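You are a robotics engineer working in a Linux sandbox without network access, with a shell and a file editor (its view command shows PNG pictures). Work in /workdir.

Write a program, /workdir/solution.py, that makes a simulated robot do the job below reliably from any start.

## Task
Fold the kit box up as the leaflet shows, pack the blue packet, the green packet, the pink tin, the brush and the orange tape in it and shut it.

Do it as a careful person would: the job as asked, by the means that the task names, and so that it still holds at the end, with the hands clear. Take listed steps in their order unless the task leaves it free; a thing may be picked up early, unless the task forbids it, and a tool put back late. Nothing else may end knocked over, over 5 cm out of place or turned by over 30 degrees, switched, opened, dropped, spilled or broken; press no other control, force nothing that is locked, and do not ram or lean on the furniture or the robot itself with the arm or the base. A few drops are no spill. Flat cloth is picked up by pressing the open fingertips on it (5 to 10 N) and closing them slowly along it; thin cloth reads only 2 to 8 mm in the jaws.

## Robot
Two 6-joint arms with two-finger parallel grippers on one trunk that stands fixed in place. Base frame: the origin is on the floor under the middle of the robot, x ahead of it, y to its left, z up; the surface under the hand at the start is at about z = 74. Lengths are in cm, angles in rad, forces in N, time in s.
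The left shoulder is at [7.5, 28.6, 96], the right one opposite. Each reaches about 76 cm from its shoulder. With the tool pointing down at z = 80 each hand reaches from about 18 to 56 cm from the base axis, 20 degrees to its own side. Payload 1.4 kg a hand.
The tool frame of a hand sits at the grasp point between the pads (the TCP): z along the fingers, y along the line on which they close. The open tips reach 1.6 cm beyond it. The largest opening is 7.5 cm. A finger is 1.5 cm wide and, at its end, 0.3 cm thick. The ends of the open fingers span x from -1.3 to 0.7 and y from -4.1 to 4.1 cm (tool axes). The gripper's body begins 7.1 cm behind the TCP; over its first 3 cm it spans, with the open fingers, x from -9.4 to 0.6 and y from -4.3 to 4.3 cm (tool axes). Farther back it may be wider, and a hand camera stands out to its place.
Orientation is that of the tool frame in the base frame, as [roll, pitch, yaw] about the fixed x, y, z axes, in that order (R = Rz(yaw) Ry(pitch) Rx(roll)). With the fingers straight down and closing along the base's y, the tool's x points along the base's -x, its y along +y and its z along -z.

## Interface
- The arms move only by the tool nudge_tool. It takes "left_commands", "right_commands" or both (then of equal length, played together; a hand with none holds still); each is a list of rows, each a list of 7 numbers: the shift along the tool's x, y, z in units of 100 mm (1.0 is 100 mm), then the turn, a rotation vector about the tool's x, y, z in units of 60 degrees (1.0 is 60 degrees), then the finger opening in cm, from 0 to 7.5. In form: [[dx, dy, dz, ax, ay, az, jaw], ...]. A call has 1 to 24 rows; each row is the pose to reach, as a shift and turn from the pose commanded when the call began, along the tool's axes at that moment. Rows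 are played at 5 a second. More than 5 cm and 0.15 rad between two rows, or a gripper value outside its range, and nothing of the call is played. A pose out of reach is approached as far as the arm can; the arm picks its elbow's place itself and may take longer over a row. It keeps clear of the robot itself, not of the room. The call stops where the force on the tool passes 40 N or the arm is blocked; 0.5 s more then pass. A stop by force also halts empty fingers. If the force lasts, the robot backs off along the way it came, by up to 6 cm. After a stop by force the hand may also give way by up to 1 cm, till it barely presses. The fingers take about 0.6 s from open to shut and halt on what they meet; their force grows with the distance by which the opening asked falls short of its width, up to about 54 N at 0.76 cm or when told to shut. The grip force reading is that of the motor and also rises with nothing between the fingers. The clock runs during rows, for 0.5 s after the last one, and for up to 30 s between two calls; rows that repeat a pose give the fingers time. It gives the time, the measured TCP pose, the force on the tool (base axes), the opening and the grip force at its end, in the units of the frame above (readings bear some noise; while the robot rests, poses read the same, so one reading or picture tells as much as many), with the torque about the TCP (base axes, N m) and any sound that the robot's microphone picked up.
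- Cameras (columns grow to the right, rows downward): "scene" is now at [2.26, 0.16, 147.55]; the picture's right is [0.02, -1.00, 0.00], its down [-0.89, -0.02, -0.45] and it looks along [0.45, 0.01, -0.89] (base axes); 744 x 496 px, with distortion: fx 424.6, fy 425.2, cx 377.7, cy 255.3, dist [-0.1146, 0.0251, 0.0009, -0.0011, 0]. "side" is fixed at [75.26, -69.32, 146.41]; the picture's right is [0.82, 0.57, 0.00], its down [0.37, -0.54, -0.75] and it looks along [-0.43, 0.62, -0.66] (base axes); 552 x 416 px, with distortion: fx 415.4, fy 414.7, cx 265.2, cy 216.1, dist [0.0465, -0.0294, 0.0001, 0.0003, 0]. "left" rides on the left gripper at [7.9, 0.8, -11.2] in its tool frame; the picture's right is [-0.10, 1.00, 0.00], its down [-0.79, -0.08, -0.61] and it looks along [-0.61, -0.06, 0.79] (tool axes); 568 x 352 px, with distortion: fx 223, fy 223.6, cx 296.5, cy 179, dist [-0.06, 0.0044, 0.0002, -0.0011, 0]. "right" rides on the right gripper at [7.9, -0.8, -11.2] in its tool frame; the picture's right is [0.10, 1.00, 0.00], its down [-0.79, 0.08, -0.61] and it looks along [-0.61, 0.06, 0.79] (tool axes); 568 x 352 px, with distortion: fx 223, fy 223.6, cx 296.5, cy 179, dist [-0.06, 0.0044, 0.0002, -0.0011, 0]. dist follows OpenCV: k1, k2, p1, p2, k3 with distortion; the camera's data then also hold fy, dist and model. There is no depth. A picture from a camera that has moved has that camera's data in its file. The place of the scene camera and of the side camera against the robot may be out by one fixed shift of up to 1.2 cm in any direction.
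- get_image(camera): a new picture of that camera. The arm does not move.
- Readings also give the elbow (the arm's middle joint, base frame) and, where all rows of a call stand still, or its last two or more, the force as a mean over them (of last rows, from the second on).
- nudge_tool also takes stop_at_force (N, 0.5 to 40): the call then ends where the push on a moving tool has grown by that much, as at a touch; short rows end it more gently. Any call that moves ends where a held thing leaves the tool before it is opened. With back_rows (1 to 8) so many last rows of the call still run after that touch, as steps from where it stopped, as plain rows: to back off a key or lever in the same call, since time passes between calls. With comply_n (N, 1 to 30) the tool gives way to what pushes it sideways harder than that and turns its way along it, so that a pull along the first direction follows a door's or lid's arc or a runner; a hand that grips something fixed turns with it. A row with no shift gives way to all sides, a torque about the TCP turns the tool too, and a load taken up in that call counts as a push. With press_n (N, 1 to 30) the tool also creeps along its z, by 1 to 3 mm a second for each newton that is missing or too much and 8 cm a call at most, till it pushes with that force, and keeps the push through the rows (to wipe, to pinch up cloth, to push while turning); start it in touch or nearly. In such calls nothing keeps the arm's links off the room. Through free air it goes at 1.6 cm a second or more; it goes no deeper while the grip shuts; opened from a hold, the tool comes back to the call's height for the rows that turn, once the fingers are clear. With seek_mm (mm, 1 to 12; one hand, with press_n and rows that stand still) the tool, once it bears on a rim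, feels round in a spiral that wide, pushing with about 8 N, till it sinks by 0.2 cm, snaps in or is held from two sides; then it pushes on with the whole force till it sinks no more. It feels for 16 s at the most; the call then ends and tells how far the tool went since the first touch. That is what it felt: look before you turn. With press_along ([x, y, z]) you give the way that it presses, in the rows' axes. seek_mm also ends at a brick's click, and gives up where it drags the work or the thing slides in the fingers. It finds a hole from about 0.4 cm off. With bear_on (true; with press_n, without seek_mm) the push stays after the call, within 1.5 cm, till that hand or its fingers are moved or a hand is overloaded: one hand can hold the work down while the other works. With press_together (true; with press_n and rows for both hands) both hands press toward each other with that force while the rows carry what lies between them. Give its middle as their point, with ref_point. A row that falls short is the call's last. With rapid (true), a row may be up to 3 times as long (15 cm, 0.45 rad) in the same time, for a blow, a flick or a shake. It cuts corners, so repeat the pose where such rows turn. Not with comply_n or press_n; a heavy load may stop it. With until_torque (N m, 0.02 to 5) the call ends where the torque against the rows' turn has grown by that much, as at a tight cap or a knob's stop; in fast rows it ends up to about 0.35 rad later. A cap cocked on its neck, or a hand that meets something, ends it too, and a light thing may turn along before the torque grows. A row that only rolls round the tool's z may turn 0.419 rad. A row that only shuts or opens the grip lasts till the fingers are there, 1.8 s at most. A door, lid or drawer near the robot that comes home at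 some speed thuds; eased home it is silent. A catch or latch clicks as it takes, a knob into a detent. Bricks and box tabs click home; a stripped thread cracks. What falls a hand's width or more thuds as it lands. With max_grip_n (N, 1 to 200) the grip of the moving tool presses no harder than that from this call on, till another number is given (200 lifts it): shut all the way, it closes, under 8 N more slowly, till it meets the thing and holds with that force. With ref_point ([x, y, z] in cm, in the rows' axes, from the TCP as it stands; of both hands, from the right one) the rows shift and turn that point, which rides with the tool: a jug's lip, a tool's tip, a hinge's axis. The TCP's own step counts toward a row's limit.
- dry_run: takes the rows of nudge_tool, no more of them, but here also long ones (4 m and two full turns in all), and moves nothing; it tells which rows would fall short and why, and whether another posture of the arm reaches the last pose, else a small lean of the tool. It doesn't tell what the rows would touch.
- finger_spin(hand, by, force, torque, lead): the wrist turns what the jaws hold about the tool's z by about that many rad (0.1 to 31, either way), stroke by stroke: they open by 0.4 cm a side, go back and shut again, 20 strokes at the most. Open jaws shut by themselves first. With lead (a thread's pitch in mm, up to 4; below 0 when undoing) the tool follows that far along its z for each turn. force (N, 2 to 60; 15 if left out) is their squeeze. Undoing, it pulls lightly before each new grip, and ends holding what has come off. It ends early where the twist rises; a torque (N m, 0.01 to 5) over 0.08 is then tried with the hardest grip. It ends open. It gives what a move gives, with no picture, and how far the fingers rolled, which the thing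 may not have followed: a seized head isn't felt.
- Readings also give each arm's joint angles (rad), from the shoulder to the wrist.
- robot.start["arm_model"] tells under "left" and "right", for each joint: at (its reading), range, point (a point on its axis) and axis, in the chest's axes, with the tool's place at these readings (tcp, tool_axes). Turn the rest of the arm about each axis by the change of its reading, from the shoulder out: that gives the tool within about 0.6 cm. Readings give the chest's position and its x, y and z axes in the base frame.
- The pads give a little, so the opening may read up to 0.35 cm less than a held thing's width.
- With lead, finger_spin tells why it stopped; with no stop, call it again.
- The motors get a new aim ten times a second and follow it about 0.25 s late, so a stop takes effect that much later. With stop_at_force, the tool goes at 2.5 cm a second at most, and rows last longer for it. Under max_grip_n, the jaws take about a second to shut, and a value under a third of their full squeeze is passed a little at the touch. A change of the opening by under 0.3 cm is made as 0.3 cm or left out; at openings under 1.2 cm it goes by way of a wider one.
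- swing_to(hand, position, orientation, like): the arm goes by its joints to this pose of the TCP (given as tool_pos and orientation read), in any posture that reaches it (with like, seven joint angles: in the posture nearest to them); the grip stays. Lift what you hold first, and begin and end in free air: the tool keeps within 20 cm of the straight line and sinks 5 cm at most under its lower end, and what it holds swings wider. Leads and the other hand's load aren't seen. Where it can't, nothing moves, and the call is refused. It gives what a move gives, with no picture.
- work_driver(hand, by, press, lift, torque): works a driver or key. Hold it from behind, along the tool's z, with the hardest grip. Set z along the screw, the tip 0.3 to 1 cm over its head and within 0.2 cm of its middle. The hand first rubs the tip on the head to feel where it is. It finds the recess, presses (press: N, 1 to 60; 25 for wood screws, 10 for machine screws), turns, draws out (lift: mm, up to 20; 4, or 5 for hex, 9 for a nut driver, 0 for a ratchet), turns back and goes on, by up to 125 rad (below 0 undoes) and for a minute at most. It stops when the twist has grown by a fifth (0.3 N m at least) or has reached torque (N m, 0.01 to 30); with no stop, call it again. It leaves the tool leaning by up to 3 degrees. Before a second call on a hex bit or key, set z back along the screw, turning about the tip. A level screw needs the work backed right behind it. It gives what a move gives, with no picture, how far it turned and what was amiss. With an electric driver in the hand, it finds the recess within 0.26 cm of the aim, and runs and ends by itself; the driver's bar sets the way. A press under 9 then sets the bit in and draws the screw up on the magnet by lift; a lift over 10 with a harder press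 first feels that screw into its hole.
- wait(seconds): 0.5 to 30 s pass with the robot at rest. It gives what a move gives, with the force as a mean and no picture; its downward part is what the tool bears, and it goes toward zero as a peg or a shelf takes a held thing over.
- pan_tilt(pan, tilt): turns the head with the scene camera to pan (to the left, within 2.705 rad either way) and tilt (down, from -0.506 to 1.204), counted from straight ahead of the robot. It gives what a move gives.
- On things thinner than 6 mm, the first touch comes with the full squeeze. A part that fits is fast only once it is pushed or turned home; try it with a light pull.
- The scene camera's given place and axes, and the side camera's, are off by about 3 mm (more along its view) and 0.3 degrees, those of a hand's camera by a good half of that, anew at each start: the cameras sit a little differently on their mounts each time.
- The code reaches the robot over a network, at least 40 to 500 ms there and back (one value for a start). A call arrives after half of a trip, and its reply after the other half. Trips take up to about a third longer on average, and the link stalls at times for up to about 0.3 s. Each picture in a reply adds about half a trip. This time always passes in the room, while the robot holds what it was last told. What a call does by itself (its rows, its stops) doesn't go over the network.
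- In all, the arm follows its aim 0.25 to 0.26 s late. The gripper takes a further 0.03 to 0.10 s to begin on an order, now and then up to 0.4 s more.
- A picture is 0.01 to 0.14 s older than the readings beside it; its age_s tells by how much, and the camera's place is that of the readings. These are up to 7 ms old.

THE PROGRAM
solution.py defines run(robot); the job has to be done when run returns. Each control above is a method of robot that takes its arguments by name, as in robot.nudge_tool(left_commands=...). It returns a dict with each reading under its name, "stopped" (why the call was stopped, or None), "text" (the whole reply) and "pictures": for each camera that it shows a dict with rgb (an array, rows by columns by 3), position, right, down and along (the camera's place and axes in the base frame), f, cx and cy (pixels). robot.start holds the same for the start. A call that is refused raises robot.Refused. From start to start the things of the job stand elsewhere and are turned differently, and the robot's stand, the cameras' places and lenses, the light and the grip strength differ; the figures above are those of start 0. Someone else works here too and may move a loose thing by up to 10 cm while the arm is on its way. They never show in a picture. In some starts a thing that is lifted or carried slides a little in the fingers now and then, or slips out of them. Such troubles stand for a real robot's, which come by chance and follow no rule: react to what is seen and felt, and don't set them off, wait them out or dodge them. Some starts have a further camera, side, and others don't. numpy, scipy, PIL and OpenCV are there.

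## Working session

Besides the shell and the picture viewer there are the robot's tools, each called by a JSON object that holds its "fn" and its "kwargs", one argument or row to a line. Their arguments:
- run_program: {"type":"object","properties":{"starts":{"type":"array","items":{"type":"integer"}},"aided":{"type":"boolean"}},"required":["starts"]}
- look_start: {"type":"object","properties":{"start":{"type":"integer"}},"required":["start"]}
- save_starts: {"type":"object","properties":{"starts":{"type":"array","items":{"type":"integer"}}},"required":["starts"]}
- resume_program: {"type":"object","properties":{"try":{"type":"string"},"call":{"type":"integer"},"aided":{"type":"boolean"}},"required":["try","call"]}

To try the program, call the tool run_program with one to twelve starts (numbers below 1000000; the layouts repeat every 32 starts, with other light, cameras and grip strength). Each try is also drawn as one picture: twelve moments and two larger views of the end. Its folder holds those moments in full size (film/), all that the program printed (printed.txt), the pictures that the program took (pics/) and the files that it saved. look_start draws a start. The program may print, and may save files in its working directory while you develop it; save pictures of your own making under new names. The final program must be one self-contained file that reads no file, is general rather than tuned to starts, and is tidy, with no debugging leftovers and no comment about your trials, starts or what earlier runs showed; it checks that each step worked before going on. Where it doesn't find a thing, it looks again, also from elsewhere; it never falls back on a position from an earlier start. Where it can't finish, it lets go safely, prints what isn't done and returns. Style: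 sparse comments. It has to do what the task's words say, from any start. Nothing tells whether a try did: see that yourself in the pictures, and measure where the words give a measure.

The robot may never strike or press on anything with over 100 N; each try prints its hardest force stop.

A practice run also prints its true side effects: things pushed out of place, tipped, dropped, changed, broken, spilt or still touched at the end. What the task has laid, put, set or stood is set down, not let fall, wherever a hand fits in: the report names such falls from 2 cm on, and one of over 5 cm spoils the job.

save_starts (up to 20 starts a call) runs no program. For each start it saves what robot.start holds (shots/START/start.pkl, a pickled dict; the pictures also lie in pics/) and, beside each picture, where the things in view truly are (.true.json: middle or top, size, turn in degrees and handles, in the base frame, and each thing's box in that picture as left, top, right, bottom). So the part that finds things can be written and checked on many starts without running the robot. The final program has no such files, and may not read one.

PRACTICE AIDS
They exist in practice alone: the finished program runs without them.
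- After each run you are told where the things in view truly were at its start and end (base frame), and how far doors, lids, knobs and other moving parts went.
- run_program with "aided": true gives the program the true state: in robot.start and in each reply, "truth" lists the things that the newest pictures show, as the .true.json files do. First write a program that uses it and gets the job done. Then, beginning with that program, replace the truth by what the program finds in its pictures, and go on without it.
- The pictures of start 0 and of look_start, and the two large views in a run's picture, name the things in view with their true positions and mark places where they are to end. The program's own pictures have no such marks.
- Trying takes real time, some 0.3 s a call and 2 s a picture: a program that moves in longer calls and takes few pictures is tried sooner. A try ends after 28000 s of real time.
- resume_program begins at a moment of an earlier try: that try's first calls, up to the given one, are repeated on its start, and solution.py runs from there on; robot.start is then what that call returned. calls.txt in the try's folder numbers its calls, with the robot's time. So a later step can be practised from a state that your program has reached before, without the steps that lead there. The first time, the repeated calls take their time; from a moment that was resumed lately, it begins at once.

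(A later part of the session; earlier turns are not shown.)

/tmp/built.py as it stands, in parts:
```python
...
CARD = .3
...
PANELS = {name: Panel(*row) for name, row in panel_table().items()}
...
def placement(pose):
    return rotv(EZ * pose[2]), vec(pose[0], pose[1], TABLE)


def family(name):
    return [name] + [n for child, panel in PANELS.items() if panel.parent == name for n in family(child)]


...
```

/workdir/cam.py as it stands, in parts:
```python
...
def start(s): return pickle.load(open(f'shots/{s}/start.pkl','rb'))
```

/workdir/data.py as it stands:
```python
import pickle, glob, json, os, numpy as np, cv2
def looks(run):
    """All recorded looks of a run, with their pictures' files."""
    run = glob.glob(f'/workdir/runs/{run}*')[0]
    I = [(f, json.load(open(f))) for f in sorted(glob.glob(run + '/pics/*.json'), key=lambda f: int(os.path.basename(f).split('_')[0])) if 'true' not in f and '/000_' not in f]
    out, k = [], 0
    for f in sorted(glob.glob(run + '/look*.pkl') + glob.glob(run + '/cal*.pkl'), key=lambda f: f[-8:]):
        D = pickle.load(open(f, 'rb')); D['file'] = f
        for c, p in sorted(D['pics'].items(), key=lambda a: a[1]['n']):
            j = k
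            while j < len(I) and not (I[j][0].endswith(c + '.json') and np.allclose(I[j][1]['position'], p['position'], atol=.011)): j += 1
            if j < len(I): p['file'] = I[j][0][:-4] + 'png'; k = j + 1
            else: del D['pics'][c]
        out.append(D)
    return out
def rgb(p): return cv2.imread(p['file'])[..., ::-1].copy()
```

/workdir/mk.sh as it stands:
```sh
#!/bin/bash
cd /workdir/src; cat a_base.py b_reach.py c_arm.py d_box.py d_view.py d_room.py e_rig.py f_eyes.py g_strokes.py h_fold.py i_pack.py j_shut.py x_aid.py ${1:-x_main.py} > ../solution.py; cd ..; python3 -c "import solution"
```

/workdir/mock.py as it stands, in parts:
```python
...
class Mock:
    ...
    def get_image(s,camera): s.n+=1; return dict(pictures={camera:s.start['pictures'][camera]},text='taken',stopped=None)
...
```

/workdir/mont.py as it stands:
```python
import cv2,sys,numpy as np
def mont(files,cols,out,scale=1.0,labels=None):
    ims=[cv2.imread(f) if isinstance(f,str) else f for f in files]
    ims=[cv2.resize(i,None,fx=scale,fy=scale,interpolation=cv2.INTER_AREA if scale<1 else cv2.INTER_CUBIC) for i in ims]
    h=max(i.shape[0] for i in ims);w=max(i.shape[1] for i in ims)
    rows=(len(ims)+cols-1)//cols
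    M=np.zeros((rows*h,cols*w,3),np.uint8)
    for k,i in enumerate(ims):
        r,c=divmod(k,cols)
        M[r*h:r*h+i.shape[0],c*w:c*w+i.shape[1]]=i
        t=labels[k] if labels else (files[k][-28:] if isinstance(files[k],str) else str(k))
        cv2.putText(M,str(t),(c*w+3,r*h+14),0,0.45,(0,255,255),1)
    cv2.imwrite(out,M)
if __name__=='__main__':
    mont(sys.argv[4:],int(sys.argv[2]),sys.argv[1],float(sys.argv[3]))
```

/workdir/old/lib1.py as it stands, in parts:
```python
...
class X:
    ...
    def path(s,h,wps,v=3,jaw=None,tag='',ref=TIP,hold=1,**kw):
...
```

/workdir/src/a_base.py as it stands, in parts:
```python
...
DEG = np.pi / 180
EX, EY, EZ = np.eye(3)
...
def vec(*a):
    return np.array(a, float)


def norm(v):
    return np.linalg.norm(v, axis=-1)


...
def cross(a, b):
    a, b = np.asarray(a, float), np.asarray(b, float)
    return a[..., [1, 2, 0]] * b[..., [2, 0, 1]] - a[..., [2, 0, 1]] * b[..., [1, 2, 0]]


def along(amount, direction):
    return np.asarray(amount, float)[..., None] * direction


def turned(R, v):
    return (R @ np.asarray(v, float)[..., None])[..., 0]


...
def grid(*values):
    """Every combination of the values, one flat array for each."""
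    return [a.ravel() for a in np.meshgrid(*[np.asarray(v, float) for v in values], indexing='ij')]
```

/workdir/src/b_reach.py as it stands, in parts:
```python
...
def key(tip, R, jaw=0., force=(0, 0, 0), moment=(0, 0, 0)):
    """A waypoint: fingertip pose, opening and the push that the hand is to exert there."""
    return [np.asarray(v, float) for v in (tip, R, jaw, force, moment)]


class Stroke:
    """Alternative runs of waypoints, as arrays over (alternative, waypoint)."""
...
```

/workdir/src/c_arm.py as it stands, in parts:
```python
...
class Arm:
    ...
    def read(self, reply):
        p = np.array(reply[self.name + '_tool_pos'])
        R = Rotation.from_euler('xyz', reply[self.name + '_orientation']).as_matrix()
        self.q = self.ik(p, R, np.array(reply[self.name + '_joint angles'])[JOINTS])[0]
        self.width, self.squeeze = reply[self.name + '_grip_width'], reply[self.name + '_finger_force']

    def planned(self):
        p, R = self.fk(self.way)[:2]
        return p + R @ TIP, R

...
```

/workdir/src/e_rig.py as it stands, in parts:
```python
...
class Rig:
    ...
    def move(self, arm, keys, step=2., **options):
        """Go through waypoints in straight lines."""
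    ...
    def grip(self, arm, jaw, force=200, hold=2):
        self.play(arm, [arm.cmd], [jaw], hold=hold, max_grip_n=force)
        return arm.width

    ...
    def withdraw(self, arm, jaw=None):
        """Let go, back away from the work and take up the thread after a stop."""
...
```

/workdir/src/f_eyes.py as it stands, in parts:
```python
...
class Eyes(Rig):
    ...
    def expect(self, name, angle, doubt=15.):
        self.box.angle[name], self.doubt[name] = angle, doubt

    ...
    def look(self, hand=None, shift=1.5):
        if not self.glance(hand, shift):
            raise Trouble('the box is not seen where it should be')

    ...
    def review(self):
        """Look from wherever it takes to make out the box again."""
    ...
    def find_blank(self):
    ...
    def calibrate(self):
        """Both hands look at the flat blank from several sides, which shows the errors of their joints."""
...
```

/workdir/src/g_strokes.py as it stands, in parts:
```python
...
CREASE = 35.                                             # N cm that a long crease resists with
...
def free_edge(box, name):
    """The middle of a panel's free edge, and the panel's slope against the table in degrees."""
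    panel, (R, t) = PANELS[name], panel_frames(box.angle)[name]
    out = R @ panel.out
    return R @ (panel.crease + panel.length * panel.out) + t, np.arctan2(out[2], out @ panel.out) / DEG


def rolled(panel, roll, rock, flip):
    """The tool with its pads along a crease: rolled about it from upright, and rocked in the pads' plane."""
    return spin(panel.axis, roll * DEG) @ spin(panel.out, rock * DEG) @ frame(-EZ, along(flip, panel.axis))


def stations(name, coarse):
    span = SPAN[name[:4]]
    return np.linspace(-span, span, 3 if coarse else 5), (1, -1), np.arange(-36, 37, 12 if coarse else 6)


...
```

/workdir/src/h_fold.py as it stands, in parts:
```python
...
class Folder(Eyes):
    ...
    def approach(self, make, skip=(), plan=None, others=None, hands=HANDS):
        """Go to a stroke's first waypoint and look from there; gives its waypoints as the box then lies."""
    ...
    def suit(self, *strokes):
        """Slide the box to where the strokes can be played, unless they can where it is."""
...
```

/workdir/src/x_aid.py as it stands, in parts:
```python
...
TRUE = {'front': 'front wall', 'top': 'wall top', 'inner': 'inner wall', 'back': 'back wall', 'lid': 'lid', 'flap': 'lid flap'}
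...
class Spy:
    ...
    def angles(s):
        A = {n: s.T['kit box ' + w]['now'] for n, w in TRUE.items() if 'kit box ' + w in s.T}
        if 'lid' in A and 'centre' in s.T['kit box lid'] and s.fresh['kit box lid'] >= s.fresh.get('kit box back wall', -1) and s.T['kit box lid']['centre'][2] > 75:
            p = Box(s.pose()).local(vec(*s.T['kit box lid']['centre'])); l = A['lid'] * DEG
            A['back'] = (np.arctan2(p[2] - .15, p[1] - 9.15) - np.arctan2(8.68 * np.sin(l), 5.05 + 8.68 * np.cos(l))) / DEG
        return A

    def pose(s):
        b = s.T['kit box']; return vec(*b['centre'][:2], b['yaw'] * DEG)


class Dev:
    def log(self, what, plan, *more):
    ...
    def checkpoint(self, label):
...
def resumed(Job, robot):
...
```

```bash
cd /workdir; cat src/x_aid.py src/x_main.py; cat /tmp/p.py; cat /tmp/full.py /tmp/sub.py
```

```text
import pickle, os, glob, time
np.set_printoptions(precision=1, suppress=True, linewidth=200)
TRUE = {'front': 'front wall', 'top': 'wall top', 'inner': 'inner wall', 'back': 'back wall', 'lid': 'lid', 'flap': 'lid flap'}
for _t, _w in (('+', 'right'), ('-', 'left')):
    TRUE.update({'side' + _t: _w + ' side', 'front ear' + _t: _w + ' front ear', 'back ear' + _t: _w + ' back ear', 'wing' + _t: _w + ' lid wing'})
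SHORT = {n: ''.join(w[0] for w in n.split())+(n[-1] if n[-1] in '+-' else n[1:3]) for n in TRUE}


SEEN = {}


class Spy:
    def __init__(s, robot):
        s.r, s.start, s.Refused, s.n, s.T, s.clock, s.fresh = robot, robot.start, robot.Refused, 0, {}, robot.start['clock'], {}
        s.take(robot.start)

    def take(s, r):
        s.clock = r.get('clock', s.clock)
        s.P = (getattr(s, 'P', None) if 'P' in s.__dict__ else [])[-3:] + [(c, {**{k: v for k, v in p.items() if k != 'rgb'}, 'n': s.n}) for c, p in (r.get('pictures') or {}).items()]
        for t in r.get('truth', []): s.T[t['name']] = t; s.fresh[t['name']] = s.n

    def __getattr__(s, name):
        def call(**k):
            r = getattr(s.r, name)(**k); s.n += 1; s.take(r)
            if name == 'nudge_tool':
                odd = [l for l in r['text'].split('\n') if not l.startswith(('left_', 'right_', 'chest', 'head', 'clock', 'truth', 'stops so far')) and 'joints allow' not in l and l]
                if odd: print('   ', s.n, ' / '.join(odd)[:400])
            return r
        return call

    def pics(s, n): return dict(s.P[-n:])

    def angles(s):
        A = {n: s.T['kit box ' + w]['now'] for n, w in TRUE.items() if 'kit box ' + w in s.T}
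        if 'lid' in A and 'centre' in s.T['kit box lid'] and s.fresh['kit box lid'] >= s.fresh.get('kit box back wall', -1) and s.T['kit box lid']['centre'][2] > 75:
            p = Box(s.pose()).local(vec(*s.T['kit box lid']['centre'])); l = A['lid'] * DEG
            A['back'] = (np.arctan2(p[2] - .15, p[1] - 9.15) - np.arctan2(8.68 * np.sin(l), 5.05 + 8.68 * np.cos(l))) / DEG
        return A

    def pose(s):
        b = s.T['kit box']; return vec(*b['centre'][:2], b['yaw'] * DEG)


class Dev:
    def log(self, what, plan, *more):
        T, E = self.robot.angles(), dict(self.box.angle)
        if not T: T = E
        for X in (T, E):
            if 'top' in X and 'inner' in X: X['inner'] += X.pop('top')
        new = [n for n, a in T.items() if n in E and (abs(a - SEEN.get(n, (0, 0))[0]) > 2.5 or abs(E[n] - SEEN.get(n, (0, 0))[1]) > 4)]
        A = ' '.join('%s %.0f%s%.0f' % (SHORT[n], E[n], '/' if self.robot.n - self.robot.fresh.get('kit box ' + TRUE[n], 0) < 4 else '~', T[n]) for n in new)
        SEEN.update({n: (T[n], E[n]) for n in new})
        p = self.box.pose / vec(1, 1, DEG); e = p - self.robot.pose() / vec(1, 1, DEG) if 'kit box' in self.robot.T else 0 * p; e[2] = wrap(e[2], 360)
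        print('%d %.0fs' % (self.robot.n, self.robot.clock), what, plan and '%s m%.1f' % (plan.hand[0], plan.margin), *[round(float(m), 2) if isinstance(m, float) else m for m in more],
              '|', p.round(), e if abs(e / (1, 1, 4)).max() > .3 else '', 'sh%.2f' % self.share if self.share < .8 else '', A)

    def glance(self, hand=None, shift=1.5, learn=False):
        D = dict(arms={h: dict(a.__dict__) for h, a in self.arms.items()}, prior=(self.box.pose.copy(), dict(self.box.angle)), doubt=dict(self.doubt), shift=shift, learn=learn,
                 error=self.error, spread=self.spread, room={k: v for k, v in self.room.__dict__.items() if k not in ('bare', 'maps')})
        ok = super().glance(hand, shift, learn)
        D.update(pics=self.robot.pics(len(self.views)), T=dict(self.robot.T), fresh=dict(self.robot.fresh), fit=(self.box.pose.copy(), dict(self.box.angle), self.share, ok), items=dict(self.room.items))
        if not ok: print('   not seen', self.robot.n, '%.2f' % self.share)
        pickle.dump(D, open('look%04d.pkl' % self.robot.n, 'wb'))
        return ok

    def checkpoint(self, label):
        state = {k: v for k, v in self.__dict__.items() if k not in ('robot', 'arms', 'box', 'room', 'last', 'failures', 'views')}
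        D = dict(state=state, arms={h: a.__dict__ for h, a in self.arms.items()}, box=self.box.__dict__, room={k: v for k, v in self.room.__dict__.items() if k != 'maps'}, T=self.robot.T, n=self.robot.n, label=label,
                 start={k: v for k, v in self.robot.start.items() if k != 'pictures'})
        self.note(self.robot.wait(seconds=.5)); D['n'] = self.robot.n; D['clock'] = self.robot.clock; D['tip'] = self.arms['left'].q.copy()
        if not os.environ.get('MOCK'): pickle.dump(D, open('/workdir/ck/%s_%s.pkl' % (os.path.basename(os.getcwd()), label), 'wb'))
        print('checkpoint', label, 'call', self.robot.n)


def resumed(Job, robot):
    spy = Spy(robot)
    if robot.start['clock'] < 1: return Job(spy), None
    for f in sorted(glob.glob('/workdir/ck/*.pkl'))[::-1]:
        D = pickle.load(open(f, 'rb'))
        if abs(D['clock'] - robot.start['clock']) < .06 and abs(np.array(robot.start['left_joint angles'])[JOINTS] - D['tip']).max() < .01:
            spy.start = D['start']; job = Job(spy); job.__dict__.update(D['state']); job.box = Box(vec(0, 0, 0)); job.box.__dict__.update(D['box']); job.room.__dict__.update(D['room'])
            for h in HANDS: job.arms[h].__dict__.update(D['arms'][h])
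            spy.T = {**D['T'], **spy.T}; spy.fresh = dict.fromkeys(spy.T, 0); spy.n = D['n']; print('resumed', f)
            return job, D['label']
    raise RuntimeError('no checkpoint %s' % robot.start['clock'])





class Trial(Dev, Job):
    pass


def run(robot):
    job, at = resumed(Trial, robot)
    def cal():
        job.find_blank(); job.calibrate(); r = job.room
        job.log('cal', None, vec(r.near, r.far, r.right, r.left), r.leaflet / vec(1, 1, DEG), {n[:5]: round(float(norm(p[:2] - job.robot.T[n]['centre'][:2])), 1) if n in job.robot.T else 0 for n, p in r.items.items()})
    steps = [('cal', cal)] + job.fold_up() + [('pack', job.pack_all), ('shut', job.shut)]
    first = [n for n, f in steps].index(at) + 1 if at else 0
    for n, f in steps[first:]:
        f(); job.checkpoint(n)
    job.stand_back(); print('cpu %.0f' % time.process_time())

class Trial(Dev, Job):
    def probe(self, name, policy):
        plan, keys = self.approach(lambda: pinch_stroke(self.box, name), family(name))
        arm = plan.arm; a0 = self.robot.angles().get(name, -1); p0 = self.robot.pose()
        self.move(arm, keys[:2])
        self.move(arm, keys[2:4], step=1.)
        z = self.box.local(arm.pose()[0] - keys[3][0] + self.box.world(0 * EZ))[2]
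        if policy[0] == 'F':
            held = self.grip(arm, 0, policy[1], hold=3); jaws = [0] * 4
        else:
            held = self.grip(arm, keys[3][2] - policy[1], 200, hold=3); jaws = held - .2 - np.array(policy[2])
        sq = arm.squeeze
        if held > keys[3][2] - 3.2:
            rolling = [key(tip, R, j, force, moment) for j, (tip, R, jaw, force, moment) in zip(jaws, self.again(plan, pinch_stroke(self.box, name, held=held + .1 - (policy[0] == 'P') * .4))[4:])]
            self.move(arm, rolling, step=1.5)
        end, sq2 = arm.width, arm.squeeze
        tip, R = arm.planned(); out = placement(self.box.pose)[0] @ PANELS[name].out
        self.move(arm, [key(tip, R, arm.jaw, -3 * EZ)], hold=0)
        self.move(arm, [key(tip + .9 * out + .5 * EZ, R, min(7.5, end + 2.2))], max_grip_n=200)
        self.move(arm, [key(tip + 2.5 * EZ + out, R, 7.5), key(keys[0][0] + EZ, keys[0][1], 7.5)])
        self.expect(name, self.box.angle[name] + 8, 9); self.look(plan.hand)
        a1 = self.robot.angles().get(name, -1)
        print('PINCH', policy, name, plan.hand[0], 'z %.2f held %.2f sq %.0f end %.2f sq %.0f' % (z, held, sq, end, sq2), 'A %.0f -> %.0f' % (a0, a1), 'est %.0f' % self.box.angle[name], 'drift %.1f' % norm((self.robot.pose() - p0)[:2]))
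        return a1

POL = [('F', 17), ('F', 22), ('P', 1.3, (.1, .6, 1., 1.2)), ('F', 26), ('P', 1.1, (.3, .9, 1.4, 1.6))]

def run(robot):
    job, at = resumed(Trial, robot)
    job.find_blank(); job.calibrate(); job.log('cal', None)
    k = int(abs(robot.start['left_tool_pos'][0]) * 100 + robot.start['right_contact_force'][0] * 10)
    for name in ('side+', 'wing+', 'flap', 'side-', 'wing-'):
        k += 1
        try:
            for i in range(3):
                job.suit(pinch_stroke(job.box, name, True))
                if job.probe(name, POL[k % 5]) > 16: break
        except Trouble as t:
            print(t)
            for arm in job.arms.values(): job.withdraw(arm)
            job.review()
import sys,time,pickle; sys.path.insert(0,'/workdir'); sys.path.insert(0,'/tmp')
_t=open('/tmp/ev.py').read().replace("'a_base b_reach c_arm d_box d_view d_room e_rig f_eyes'","'a_base b_reach c_arm d_box d_view d_room e_rig f_eyes g_strokes h_fold i_pack j_shut'").replace('job=Eyes(','job=Job(')
exec(_t)
def state(run,n,s=27):
    D=look(run,n); job=Job(Fake(cam.start(s))); job.box=Box(D['fit'][0]); job.box.angle=dict(D['fit'][1]); job.room.__dict__.update(D['room']); job.room.items=dict(D['items']); job.error,job.spread=D['error'],D['spread']
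    for h in HANDS: job.arms[h].__dict__.update(D['arms'][h])
    job.log=lambda *a: None
    return job,D
def sub(path, old, new, count=1):
    s = open(path).read()
    assert old in s, (path, old)
    open(path, 'w').write(s.replace(old, new, count))
H, G, B, M, E, D, C = ['/workdir/src/' + f for f in ('h_fold.py', 'g_strokes.py', 'b_reach.py', 'x_main.py', 'e_rig.py', 'd_box.py', 'c_arm.py')]
```

```bash
cd /workdir; for d in runs/067*; do echo == $d; grep -E "PINCH|slide|stopped|posture" $d/printed.txt | cut -c1-170; done; cat /tmp/ev.py | head -60
```

```text
== runs/067_start10
PINCH ('P', 1.1, (0.3, 0.9, 1.4, 1.6)) side+ r z -0.68 held 6.36 sq 2 end 4.73 sq 0 A 0 -> 0 est 1 drift 0.9
PINCH ('P', 1.1, (0.3, 0.9, 1.4, 1.6)) side+ r z -0.71 held 6.43 sq 4 end 4.66 sq 0 A 0 -> 0 est 9 drift 1.5
PINCH ('P', 1.1, (0.3, 0.9, 1.4, 1.6)) side+ r z -0.65 held 6.43 sq 3 end 4.73 sq 0 A 0 -> 0 est 2 drift 0.8
PINCH ('F', 17) wing+ l z -0.15 held 5.44 sq 12 end 3.50 sq 0 A 0 -> 10 est 12 drift 0.3
PINCH ('F', 17) wing+ l z -0.15 held 4.83 sq 13 end 3.88 sq 12 A 10 -> 14 est 16 drift 1.8
PINCH ('F', 17) wing+ l z -0.16 held 5.30 sq 10 end 0.00 sq 32 A 14 -> 14 est 17 drift 1.1
PINCH ('F', 22) flap l z -0.10 held 5.47 sq 18 end 3.06 sq 0 A 0 -> 9 est 9 drift 0.1
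PINCH ('F', 22) flap l z -0.10 held 5.51 sq 17 end 1.60 sq 0 A 9 -> 8 est 8 drift 0.7
PINCH ('F', 22) flap l z -0.12 held 5.41 sq 18 end 2.48 sq 0 A 8 -> 11 est 10 drift 0.5
160 268s slide l m6.2 [27.6 -0.  -0.2] [35.6  6.  -0.2] | [ 32.   4. -12.]   fla 10~11 w+ 14/14
167 277s slide l m6.2 [32.3  3.9 -0.2] [34.3  0.9 -0.2] | [ 34.   2. -13.]   
no posture for the stroke
PINCH ('F', 26) wing- l z -0.11 held 5.44 sq 21 end 2.31 sq 0 A 0 -> 3 est 2 drift 0.0
PINCH ('F', 26) wing- l z -0.11 held 4.83 sq 21 end 1.29 sq 0 A 3 -> 4 est 3 drift 0.1
PINCH ('F', 26) wing- l z -0.13 held 4.90 sq 23 end 0.00 sq 0 A 4 -> 4 est 3 drift 0.3
== runs/067_start11
51 70s slide l m5.2 [49.4 -1.8  0.2] [41.4 -1.8  0.2] | [44. -1. 14.]   
PINCH ('P', 1.3, (0.1, 0.6, 1.0, 1.2)) side+ l z -0.07 held 6.34 sq 9 end 4.90 sq 0 A 0 -> 0 est 2 drift 0.6
PINCH ('P', 1.3, (0.1, 0.6, 1.0, 1.2)) side+ l z -0.19 held 6.25 sq 5 end 4.96 sq 0 A 0 -> 3 est 5 drift 1.0
PINCH ('P', 1.3, (0.1, 0.6, 1.0, 1.2)) side+ l z -0.08 held 6.28 sq 8 end 4.99 sq 0 A 3 -> 4 est 6 drift 1.2
PINCH ('F', 26) wing+ l z -0.06 held 4.10 sq 22 end 1.90 sq 0 A 0 -> 8 est 10 drift 1.1
PINCH ('F', 26) wing+ l z 0.23 held 3.88 sq 22 end 2.98 sq 18 A 8 -> 26 est 25 drift 1.1
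PINCH ('P', 1.1, (0.3, 0.9, 1.4, 1.6)) flap l z -0.03 held 5.87 sq 8 end 4.10 sq 0 A 0 -> 1 est 3 drift 0.5
PINCH ('P', 1.1, (0.3, 0.9, 1.4, 1.6)) flap l z -0.01 held 5.94 sq 16 end 4.30 sq 0 A 1 -> 4 est 6 drift 0.7
PINCH ('P', 1.1, (0.3, 0.9, 1.4, 1.6)) flap l z -0.04 held 5.92 sq 14 end 4.25 sq 0 A 4 -> 5 est 7 drift 0.6
PINCH ('F', 17) side- r z 0.03 held 6.71 sq 13 end 4.91 sq 0 A 0 -> 14 est 14 drift 0.1
PINCH ('F', 17) side- r z 0.08 held 6.60 sq 14 end 4.82 sq 0 A 14 -> 24 est 25 drift 1.0
180 260s slide l m5.3 [41.1 -4.6  0.3] [49.1 -4.6  0.3] | [46. -5. 18.]   fla 8~5 s+ 7/4 w+ 30/26 s- 23/24
187 268s slide l m4.0 [46.5 -4.8  0.3] [50.5 -4.8  0.3] | [50. -5. 18.]   
PINCH ('F', 22) wing- l z 0.03 held 5.78 sq 18 end 3.07 sq 0 A 0 -> 17 est 17 drift 0.6
== runs/067_start12
PINCH ('P', 1.1, (0.3, 0.9, 1.4, 1.6)) side+ r z -0.38 held 6.28 sq 0 end 4.45 sq 0 A 0 -> 0 est 2 drift 1.7
PINCH ('P', 1.1, (0.3, 0.9, 1.4, 1.6)) side+ r z -0.38 held 6.41 sq 4 end 4.66 sq 0 A 0 -> 0 est 1 drift 1.0
PINCH ('P', 1.1, (0.3, 0.9, 1.4, 1.6)) side+ r z -0.35 held 6.37 sq 2 end 4.61 sq 0 A 0 -> 0 est 1 drift 0.7
PINCH ('F', 17) wing+ l z 0.23 held 5.65 sq 14 end 3.10 sq 0 A 0 -> 0 est -1 drift 0.2
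PINCH ('F', 17) wing+ l z 0.19 held 5.65 sq 14 end 2.75 sq 0 A 0 -> 0 est -1 drift 0.1
PINCH ('F', 17) wing+ l z 0.22 held 5.60 sq 14 end 2.68 sq 0 A 0 -> 0 est -0 drift 0.0
PINCH ('F', 22) flap l z 0.18 held 4.81 sq 18 end 1.31 sq 0 A 0 -> 3 est 5 drift 0.8
PINCH ('F', 22) flap l z 0.15 held 5.33 sq 18 end 1.31 sq 0 A 3 -> 4 est 7 drift 0.0
PINCH ('F', 22) flap l z 0.15 held 4.61 sq 18 end 0.00 sq 21 A 4 -> 3 est 5 drift 0.3
PINCH ('P', 1.3, (0.1, 0.6, 1.0, 1.2)) side- r z -0.16 held 6.32 sq 12 end 5.08 sq 0 A 0 -> 2 est 5 drift 0.6
PINCH ('P', 1.3, (0.1, 0.6, 1.0, 1.2)) side- r z -0.15 held 6.34 sq 12 end 5.08 sq 0 A 2 -> 4 est 6 drift 0.7
    187 stopped in row 6 (right hand): the force on the tool passed its limit at 40 N (the readings are from after the stop); the commanded pose is now the measured one
the right arm stopped in row 6 (right hand): the force on the tool passed its limit at 40 N (the readings are from after the stop); the commanded pose is now the measured
PINCH ('F', 26) wing- l z -0.06 held 4.10 sq 23 end 1.19 sq 0 A 0 -> 13 est 12 drift 0.2
PINCH ('F', 26) wing- l z -0.02 held 3.98 sq 24 end 2.83 sq 22 A 13 -> 38 est 39 drift 0.4
== runs/067_start16
49 69s slide r m5.2 [ 51.5 -10.2   0.4] [43.5 -4.2  0.4] | [47. -6. 23.] [ 0.8 -0.4 -0.2]  
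PINCH ('F', 17) side+ l z 0.43 held 1.90 sq 8 end 1.90 sq 8 A 0 -> 0 est 2 drift 0.1
68 106s slide l m5.2 [47.  -6.3  0.4] [43.  -6.3  0.4] | [44. -6. 22.] [ 0.8 -0.4 -0.6]  
PINCH ('F', 17) side+ l z 0.32 held 6.71 sq 12 end 4.94 sq 0 A 0 -> 11 est 13 drift 0.1
PINCH ('F', 17) side+ l z 0.28 held 6.31 sq 12 end 4.58 sq 12 A 11 -> 18 est 17 drift 1.8
PINCH ('F', 22) wing+ l z 0.30 held 5.96 sq 17 end 4.14 sq 0 A 0 -> 12 est 11 drift 0.2
PINCH ('F', 22) wing+ l z 0.26 held 5.74 sq 17 end 3.39 sq 0 A 12 -> 18 est 13 drift 0.7
124 211s slide r m6.3 [42.5 -8.2  0.4] [44.5 -5.2  0.4] | [45. -6. 22.] [ 0.9 -0.3 -1.1]  s+ 19/18 w+ 17/18
PINCH ('P', 1.3, (0.1, 0.6, 1.0, 1.2)) flap l z 0.11 held 5.78 sq 16 end 4.31 sq 0 A 0 -> 5 est 8 drift 0.4
PINCH ('P', 1.3, (0.1, 0.6, 1.0, 1.2)) flap l z 0.07 held 5.57 sq 7 end 4.12 sq 0 A 5 -> 9 est 13 drift 0.5
PINCH ('P', 1.3, (0.1, 0.6, 1.0, 1.2)) flap l z 0.05 held 5.52 sq 12 end 4.07 sq 2 A 9 -> 19 est 23 drift 0.6
PINCH ('F', 26) side- r z -0.09 held 6.34 sq 23 end 1.19 sq 0 A 0 -> 2 est 1 drift 0.4
PINCH ('F', 26) side- r z -0.01 held 5.24 sq 21 end 1.51 sq 0 A 2 -> 2 est 2 drift 0.2
PINCH ('F', 26) side- r z -0.11 held 6.45 sq 22 end 3.09 sq 0 A 2 -> 2 est 1 drift 0.2
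206 355s slide r m1.3 [44.6 -7.5  0.4] [54.6 -7.5  0.4] | [52. -7. 20.] [ 0.8 -0.4 -0.4]  fla 19~19 s- 1/3
213 364s slide r m1.2 [52.2 -7.   0.3] [54.2 -7.   0.3] | [54. -7. 20.] [ 0.8 -0.4 -0.3]  
PINCH ('P', 1.1, (0.3, 0.9, 1.4, 1.6)) wing- l z 0.07 held 5.68 sq 1 end 3.96 sq 6 A 0 -> 15 est 18 drift 0.4
PINCH ('P', 1.1, (0.3, 0.9, 1.4, 1.6)) wing- l z 0.03 held 5.63 sq 13 end 3.82 sq 5 A 15 -> 25 est 29 drift 0.9
== runs/067_start21
PINCH ('F', 22) side+ l z -0.09 held 5.59 sq 20 end 1.52 sq 0 A 0 -> 0 est 1 drift 1.0
PINCH ('F', 22) side+ l z -0.11 held 5.62 sq 19 end 1.52 sq 0 A 0 -> 0 est 1 drift 0.7
PINCH ('F', 22) side+ l z -0.12 held 5.88 sq 18 end 1.18 sq 0 A 0 -> 0 est 1 drift 0.5
PINCH ('P', 1.3, (0.1, 0.6, 1.0, 1.2)) wing+ l z -0.04 held 5.55 sq 8 end 4.18 sq 0 A 0 -> 2 est 3 drift 0.7
PINCH ('P', 1.3, (0.1, 0.6, 1.0, 1.2)) wing+ l z -0.04 held 5.59 sq 7 end 4.33 sq 0 A 2 -> 4 est 6 drift 0.9
PINCH ('P', 1.3, (0.1, 0.6, 1.0, 1.2)) wing+ l z -0.01 held 5.51 sq 7 end 4.22 sq 0 A 4 -> 5 est 7 drift 0.4
PINCH ('F', 26) flap l z 0.20 held 4.11 sq 26 end 2.37 sq 0 A 0 -> 10 est 9 drift 2.3
PINCH ('F', 26) flap l z 0.13 held 3.92 sq 22 end 2.85 sq 24 A 10 -> 28 est 25 drift 1.6
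150 255s slide l m6.1 [34.9 13.8  0.1] [38.9 10.8  0.1] | [38. 12.  6.] [-0.9 -0.  -0.4]  fla 28~28 w+ 5/5
PINCH ('P', 1.1, (0.3, 0.9, 1.4, 1.6)) side- l z 0.18 held 6.47 sq 7 end 4.74 sq 0 A 0 -> 0 est 4 drift 0.5
PINCH ('P', 1.1, (0.3, 0.9, 1.4, 1.6)) side- l z 0.13 held 6.62 sq 16 end 4.96 sq 0 A 0 -> 2 est 5 drift 0.7
PINCH ('P', 1.1, (0.3, 0.9, 1.4, 1.6)) side- l z 0.11 held 6.62 sq 16 end 4.77 sq 0 A 2 -> 8 est 6 drift 0.8
    191 stopped in row 3 (left hand): the force on the tool passed its limit at 40 N (the readings are from after the stop); the commanded pose is now the measured one
the left arm stopped in row 3 (left hand): the force on the tool passed its limit at 40 N (the readings are from after the stop); the commanded pose is now the measured o
== runs/067_start25
49 68s slide r m3.3 [52.9 -7.2  0.5] [44.9 -4.2  0.5] | [48. -5. 27.] [ 0.5 -0.3 -0.2]  
PINCH ('F', 22) side+ l z 0.14 held 0.00 sq 40 end 0.00 sq 40 A 0 -> -0 est 1 drift 0.2
68 103s slide l m5.2 [48.5 -5.4  0.5] [44.5 -5.4  0.5] | [46. -5. 27.] [ 0.5 -0.3 -0.4]  
PINCH ('F', 22) side+ l z 0.18 held 4.88 sq 19 end 1.49 sq 0 A 0 -> 10 est 10 drift 1.8
PINCH ('F', 22) side+ l z 0.14 held 4.81 sq 20 end 3.94 sq 13 A 10 -> 25 est 22 drift 0.7
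PINCH ('P', 1.3, (0.1, 0.6, 1.0, 1.2)) wing+ l z 0.12 held 5.69 sq 10 end 4.45 sq 0 A 0 -> 0 est 5 drift 0.2
PINCH ('P', 1.3, (0.1, 0.6, 1.0, 1.2)) wing+ l z 0.11 held 5.74 sq 14 end 4.46 sq 0 A 0 -> 3 est 6 drift 0.4
PINCH ('P', 1.3, (0.1, 0.6, 1.0, 1.2)) wing+ l z 0.09 held 5.69 sq 14 end 4.43 sq 0 A 3 -> 4 est 7 drift 0.3
135 207s slide l m5.6 [43.7 -7.3  0.6] [49.7 -4.3  0.6] | [48. -5. 31.] [ 0.6 -0.4 -0.9]  s+ 32/25 w+ 6/4
PINCH ('F', 26) flap l z -0.09 held 4.10 sq 25 end 2.90 sq 21 A 0 -> 22 est 22 drift 0.5
PINCH ('P', 1.1, (0.3, 0.9, 1.4, 1.6)) side- l z 0.30 held 6.53 sq 7 end 4.81 sq 4 A 0 -> 17 est 18 drift 0.8
168 269s slide r m4.3 [48.9 -5.5  0.5] [ 54.9 -11.5   0.5] | [52. -9. 30.] [ 0.6 -0.4 -0. ]  fla 21~22 s+ 26/25 s- 16/17
175 278s slide r m4.8 [52.5 -9.1  0.5] [ 54.5 -12.1   0.5] | [ 54. -11.  30.] [ 0.5 -0.3 -0.2]  
no posture for the stroke
== runs/067_start30
    50 stopped in row 2 (left hand): the force on the tool passed its limit at 40 N (the readings are from after the stop); the commanded pose is now the measured one
the left arm stopped in row 2 (left hand): the force on the tool passed its limit at 40 N (the readings are from after the stop); the commanded pose is now the measured o
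PINCH ('F', 17) wing+ r z 0.14 held 5.37 sq 15 end 3.83 sq 0 A 0 -> 12 est 12 drift 0.2
PINCH ('F', 17) wing+ r z 0.22 held 4.94 sq 10 end 3.87 sq 15 A 12 -> 23 est 23 drift 0.2
PINCH ('F', 22) flap r z 0.32 held 5.37 sq 18 end 3.37 sq 0 A 0 -> 12 est 13 drift 0.1
PINCH ('F', 22) flap r z 0.29 held 5.07 sq 17 end 3.80 sq 17 A 12 -> 25 est 28 drift 0.6
113 181s slide l m4.4 [47.4  9.   3.2] [41.4  9.   3.2] | [ 44.   9. 183.]   fla 25~25 w+ 23/23
PINCH ('P', 1.3, (0.1, 0.6, 1.0, 1.2)) side- l z -0.44 held 6.14 sq 2 end 4.76 sq 0 A 0 -> 0 est 2 drift 0.9
PINCH ('P', 1.3, (0.1, 0.6, 1.0, 1.2)) side- l z -0.41 held 6.21 sq 4 end 4.84 sq 0 A 0 -> 0 est 2 drift 1.0
PINCH ('P', 1.3, (0.1, 0.6, 1.0, 1.2)) side- l z -0.42 held 6.17 sq 3 end 4.78 sq 0 A 0 -> 0 est 2 drift 1.0
157 247s slide l m5.9 [41.   8.8  3.3] [37.   5.8  3.3] | [ 38.   7. 188.]   
PINCH ('F', 26) wing- r z 0.41 held 5.43 sq 23 end 1.21 sq 0 A 0 -> 2 est 2 drift 0.4
PINCH ('F', 26) wing- r z 0.38 held 4.71 sq 17 end 3.45 sq 23 A 2 -> 16 est 13 drift 1.0
== runs/067_start4
50 75s slide l m4.9 [48.2 -4.2  0. ] [40.2 -7.2  0. ] | [44. -6.  2.] [ 0.7 -0.1 -0.4]  
58 92s slide r m5.3 [43.8 -6.3  0. ] [ 41.8 -12.3   0. ] | [ 43. -10.   2.] [ 0.5 -0.1 -0.3]  
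PINCH ('F', 17) side+ r z -0.35 held 5.44 sq 14 end 2.99 sq 0 A 0 -> 4 est 6 drift 0.9
PINCH ('F', 17) side+ r z -0.28 held 5.85 sq 14 end 0.00 sq 0 A 4 -> 6 est 13 drift 0.7
PINCH ('F', 17) side+ r z -0.32 held 5.71 sq 14 end 2.86 sq 0 A 6 -> 5 est 9 drift 1.2
PINCH ('F', 22) wing+ l z 0.62 held 5.00 sq 19 end 1.85 sq 0 A 0 -> 4 est 3 drift 0.2
PINCH ('F', 22) wing+ l z 0.54 held 5.24 sq 18 end 1.85 sq 0 A 4 -> 5 est 5 drift 0.1
PINCH ('F', 22) wing+ l z 0.54 held 5.25 sq 20 end 0.00 sq 0 A 5 -> 5 est 5 drift 0.2
PINCH ('P', 1.3, (0.1, 0.6, 1.0, 1.2)) flap l z 0.40 held 5.63 sq 7 end 4.13 sq 0 A 0 -> 0 est 1 drift 0.7
PINCH ('P', 1.3, (0.1, 0.6, 1.0, 1.2)) flap l z 0.39 held 5.81 sq 20 end 4.49 sq 2 A 0 -> 17 est 13 drift 0.5
162 277s slide l m3.0 [ 39.5 -11.5  -0. ] [49.5 -5.5 -0. ] | [46. -7. -3.] [ 0.7 -0.2 -0.8]  fla 16~17 s+ 6/5 w+ 5/5
169 285s slide l m2.8 [46.5 -7.4 -0. ] [50.5 -4.4 -0. ] | [49. -5. -3.] [ 0.7 -0.2 -0.3]  
PINCH ('F', 26) side- r z -0.12 held 4.74 sq 24 end 0.00 sq 22 A 0 -> 11 est 9 drift 0.4
    190 stopped in row 3 (right hand): the held thing left the tool; the commanded pose is now the measured one
the right arm stopped in row 3 (right hand): the held thing left the tool; the commanded pose is now the measured one
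205 353s slide r m6.6 [50.2 -5.4 -0.1] [50.2 -2.4  0.1] | [51. -3.  2.] [ 0.6 -0.2 -1. ]  s- 64/63
PINCH ('P', 1.1, (0.3, 0.9, 1.4, 1.6)) wing- l z 0.18 held 5.80 sq 7 end 4.11 sq 0 A 0 -> 4 est 6 drift 0.1
PINCH ('P', 1.1, (0.3, 0.9, 1.4, 1.6)) wing- l z 0.24 held 5.75 sq 4 end 4.00 sq 5 A 4 -> 15 est 16 drift 0.2
PINCH ('P', 1.1, (0.3, 0.9, 1.4, 1.6)) wing- l z 0.29 held 5.54 sq 4 end 3.89 sq 4 A 15 -> 26 est 28 drift 0.1
import sys,time,pickle; sys.path.insert(0,'/workdir')
src=''.join(open('/workdir/src/'+f+'.py').read() for f in 'a_base b_reach c_arm d_box d_view d_room e_rig f_eyes'.split())
open('/tmp/built.py','w').write(src); sys.path.insert(0,'/tmp')
from built import *
import data, cam
from mont import mont
np.set_printoptions(precision=2,suppress=True,linewidth=220)
class Fake:
    def __init__(s,start): s.start=start
def load(job,D,cams=None):
    for h in HANDS: job.arms[h].__dict__.update(D['arms'][h]); job.arms[h].offset=job.error.reshape(3,12)[CAMERAS.index(h)][:6].copy()
    return [View(c,{**p,'rgb':data.rgb(p)},job.arms,job.tally[c],job.error.reshape(3,12)[CAMERAS.index(c)]) for c,p in D['pics'].items() if c!='side' and (cams is None or c in cams)]
def draw(job,view,rgb,scale=1.5,mask=True):
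    im=rgb[...,::-1].copy()
    if mask: im[view.maps[...,3]<.5]=im[view.maps[...,3]<.5]*.6+np.array([60,0,0])
    im=cv2.resize(im,None,fx=scale,fy=scale,interpolation=cv2.INTER_CUBIC)
    o=Outline(view,job.box.pose,job.box.angles()); off,cl=o.offsets(2)
    for p,w,c,f in zip(view.pixels(o.point[0]),o.weight[0],cl,o.free[0]):
        if w>0 and abs(p).max()<2000: cv2.circle(im,(int((p[0]+.5)*scale),int((p[1]+.5)*scale)),1,((0,255,0) if f else (255,255,0)) if c>.3 else (0,0,255) if c<-.3 else (160,160,160),-1)
    return im
TRUE = {'front': 'front wall', 'top': 'wall top', 'inner': 'inner wall', 'back': 'back wall', 'lid': 'lid', 'flap': 'lid flap'}
for _t, _w in (('+', 'right'), ('-', 'left')):
    TRUE.update({'side' + _t: _w + ' side', 'front ear' + _t: _w + ' front ear', 'back ear' + _t: _w + ' back ear', 'wing' + _t: _w + ' lid wing'})
_L={}
def look(run,n):
    if run not in _L: _L[run]={int(D['file'][-8:-4]):D for D in data.looks(run)}
    return _L[run][n] if n else _L[run]
def setup(D,s=27):
    job=Eyes(Fake(cam.start(s))); job.box=Box(D['prior'][0]); job.box.angle=dict(D['prior'][1]); job.doubt={n:np.hypot(d,1.5*(d>FIXED)) for n,d in D['doubt'].items()}
    job.error,job.spread=D['error'],D['spread']; job.room.__dict__.update(D['room'])
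    for h in HANDS: job.arms[h].__dict__.update(D['arms'][h])
    views=[View(c,{**p,'rgb':data.rgb(p)},job.arms,job.tally[c],job.error.reshape(3,12)[CAMERAS.index(c)]) for c,p in D['pics'].items() if c!='side']
    return job,views
def true(D):
    T=D['T']; b=T['kit box']; return vec(*b['centre'][:2],b['yaw']*DEG),{n:T['kit box '+w]['now'] for n,w in TRUE.items() if 'kit box '+w in T}
def show(job,views,D,scale=1.5):
    ims=[]
    for v in views:
        im=draw(job,v,data.rgb(D['pics'][v.camera]),scale*(1.6 if v.camera=='scene' else 1))
        if v.camera=='scene':
            c=v.pixels(job.box.world(6*EY))*scale*1.6; w,h=round(568*scale),round(352*scale); x=int(np.clip(c[0]-w/2,0,im.shape[1]-w)); y=int(np.clip(c[1]-h/2,0,im.shape[0]-h)); im=im[y:y+h,x:x+w]
        ims.append(im)
    if len(ims)==1: ims.append(0*ims[0])
    return np.hstack(ims)
```

View /workdir/start0/pics/000_scene.png

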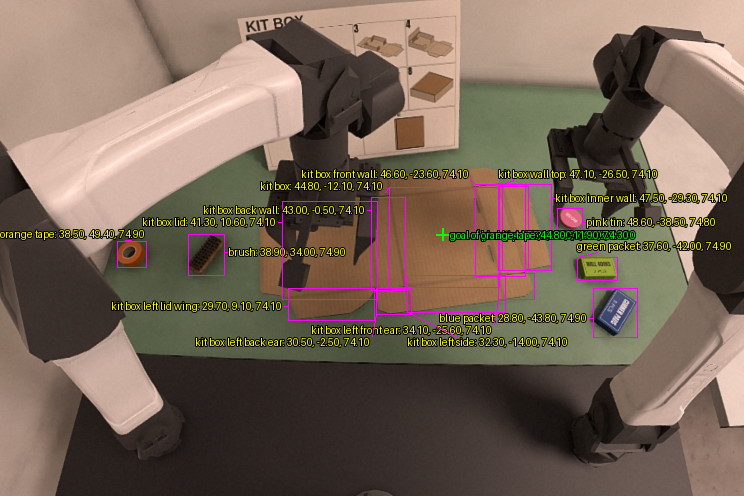

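```bash
cd /workdir; python3 - <<'E'
import sys; sys.path.append('/tmp'); from sub import *
X='/workdir/src/x_aid.py'
s=open(X).read()
if 'def print' not in s:
    s=s.replace("TRUE = {","import builtins\ndef print(*a):\n    with open('log.txt', 'a') as f: builtins.print(*a, file=f)\nTRUE = {",1)
    open(X,'w').write(s)
E
cat > /tmp/p.py <<'E'

def pinch2(box, name, coarse=False, press=21, share=.3, later=21):
    panel, (edge, slope) = PANELS[name], free_edge(box, name)
    t, flip, rock = grid(*stations(name, coarse))
    span = (edge - panel.crease) @ panel.out
    jaw, held = span + 1.8, panel.length - .25
    crease = vec(*panel.crease[:2], CARD) + along(t, panel.axis)

    def at(roll, opening, press, moment, lift=0., inward=0.):
        R = rolled(panel, roll, rock, flip)
        corner = turned(R, along(.65 * np.clip(-8 * R[:, 2, 0], -1, 1), EX) + along(flip * (opening / 2 + .1), EY))
        return key(crease - inward * panel.out - corner + lift * EZ, R, opening, -press * EZ, moment * panel.axis - cross(corner, press * EZ))

    keys = [at(-3.5, jaw, 0, 0, 6, 1.), at(-3.5, jaw, 0, 0, 1, 1.), at(-3.5, jaw, 0, 0, 0, 1.), at(-3.5, jaw, press, -share * press * jaw, 0, 1.),
            at(-4, held, press, -share * press * jaw),
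            at(0, held, later, 5), at(10, held, later, CREASE * .7), at(20, held, later, CREASE), at(30, held, later, CREASE + 5), at(40, held, later * .8, CREASE + 5)]
    return Stroke(keys, cost=abs(t) / 100 + abs(rock) / 40)


class Trial(Dev, Job):
    def theta(self, name):
        self.robot.get_image(camera='scene')
        a = self.robot.angles().get(name, -1)
        return '%.0f%s' % (a, '' if self.robot.fresh.get('kit box ' + TRUE[name], 0) == self.robot.n else '~')

    def probe(self, name, policy):
        press, squeeze, share, later = policy
        plan, keys = self.approach(lambda: pinch2(self.box, name, False, press, share, later), family(name))
        arm = plan.arm; a0 = self.robot.angles().get(name, -1); p0 = self.robot.pose()
        out = placement(self.box.pose)[0] @ PANELS[name].out
        def state():
            tip, R = arm.pose()
            return '[%.0f %s w%.1f s%.0f]' % (np.arcsin(R[2, 1] * np.sign(R[:, 1] @ out)) / DEG, self.theta(name), arm.width, arm.squeeze)
        self.move(arm, keys[:2])
        self.move(arm, keys[2:4], step=1.)
        d = arm.pose()[0] - keys[3][0]
        L = PANELS[name].length
        self.grip(arm, 0, squeeze, hold=3)
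        trace = [state()]
        if arm.width > L - 1.2:
            for k in keys[4:]:
                self.move(arm, [key(k[0], k[1], 0, k[3], k[4])], step=1.5, hold=0)
                trace.append(state())
                if arm.width < 1.5: break
        end = arm.width
        tip, R = arm.planned()
        self.move(arm, [key(tip, R, arm.jaw, -3 * EZ)], hold=0)
        self.move(arm, [key(tip + .9 * out + .5 * EZ, R, min(7.5, end + 2.2))], max_grip_n=200)
        self.move(arm, [key(tip + 2.5 * EZ + out, R, 7.5), key(keys[0][0] + EZ, keys[0][1], 7.5)])
        self.expect(name, self.box.angle[name] + 8, 9); self.look(plan.hand)
        a1 = self.robot.angles().get(name, -1)
        t, flip, rock = (a[plan.index] for a in grid(*stations(name, False)))
        print('PINCH', policy, name, plan.hand[0], 'f%d r%d z%.1f o%.1f' % (flip, rock, d[2], d @ out), 'A %.0f>%.0f' % (a0, a1), 'dr%.1f' % norm((self.robot.pose() - p0)[:2]), ''.join(trace))
        return a1

POL = [(14, 26, .3, 21), (21, 34, .3, 24), (18, 28, .5, 18)]

def run(robot):
    job, at = resumed(Trial, robot)
    job.find_blank(); job.calibrate(); job.log('cal', None); job.checkpoint('cal')
    k = int(abs(robot.start['left_tool_pos'][0]) * 100 + robot.start['right_contact_force'][0] * 10)
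    for name in ('side+', 'wing+', 'flap', 'side-', 'wing-'):
        try:
            for i in range(2):
                k += 1
                job.suit(pinch2(job.box, name, True))
                if job.probe(name, POL[k % 3]) > 7: break
        except Trouble as t:
            print(t)
            for arm in job.arms.values(): job.withdraw(arm)
            job.review()
E
./mk.sh /tmp/p.py; ls ck | wc -l; du -sh runs; df -h /workdir | tail -1
```

```text
11
1.7G	runs
/dev/vda        252G  3.3G   78G   4% /
```

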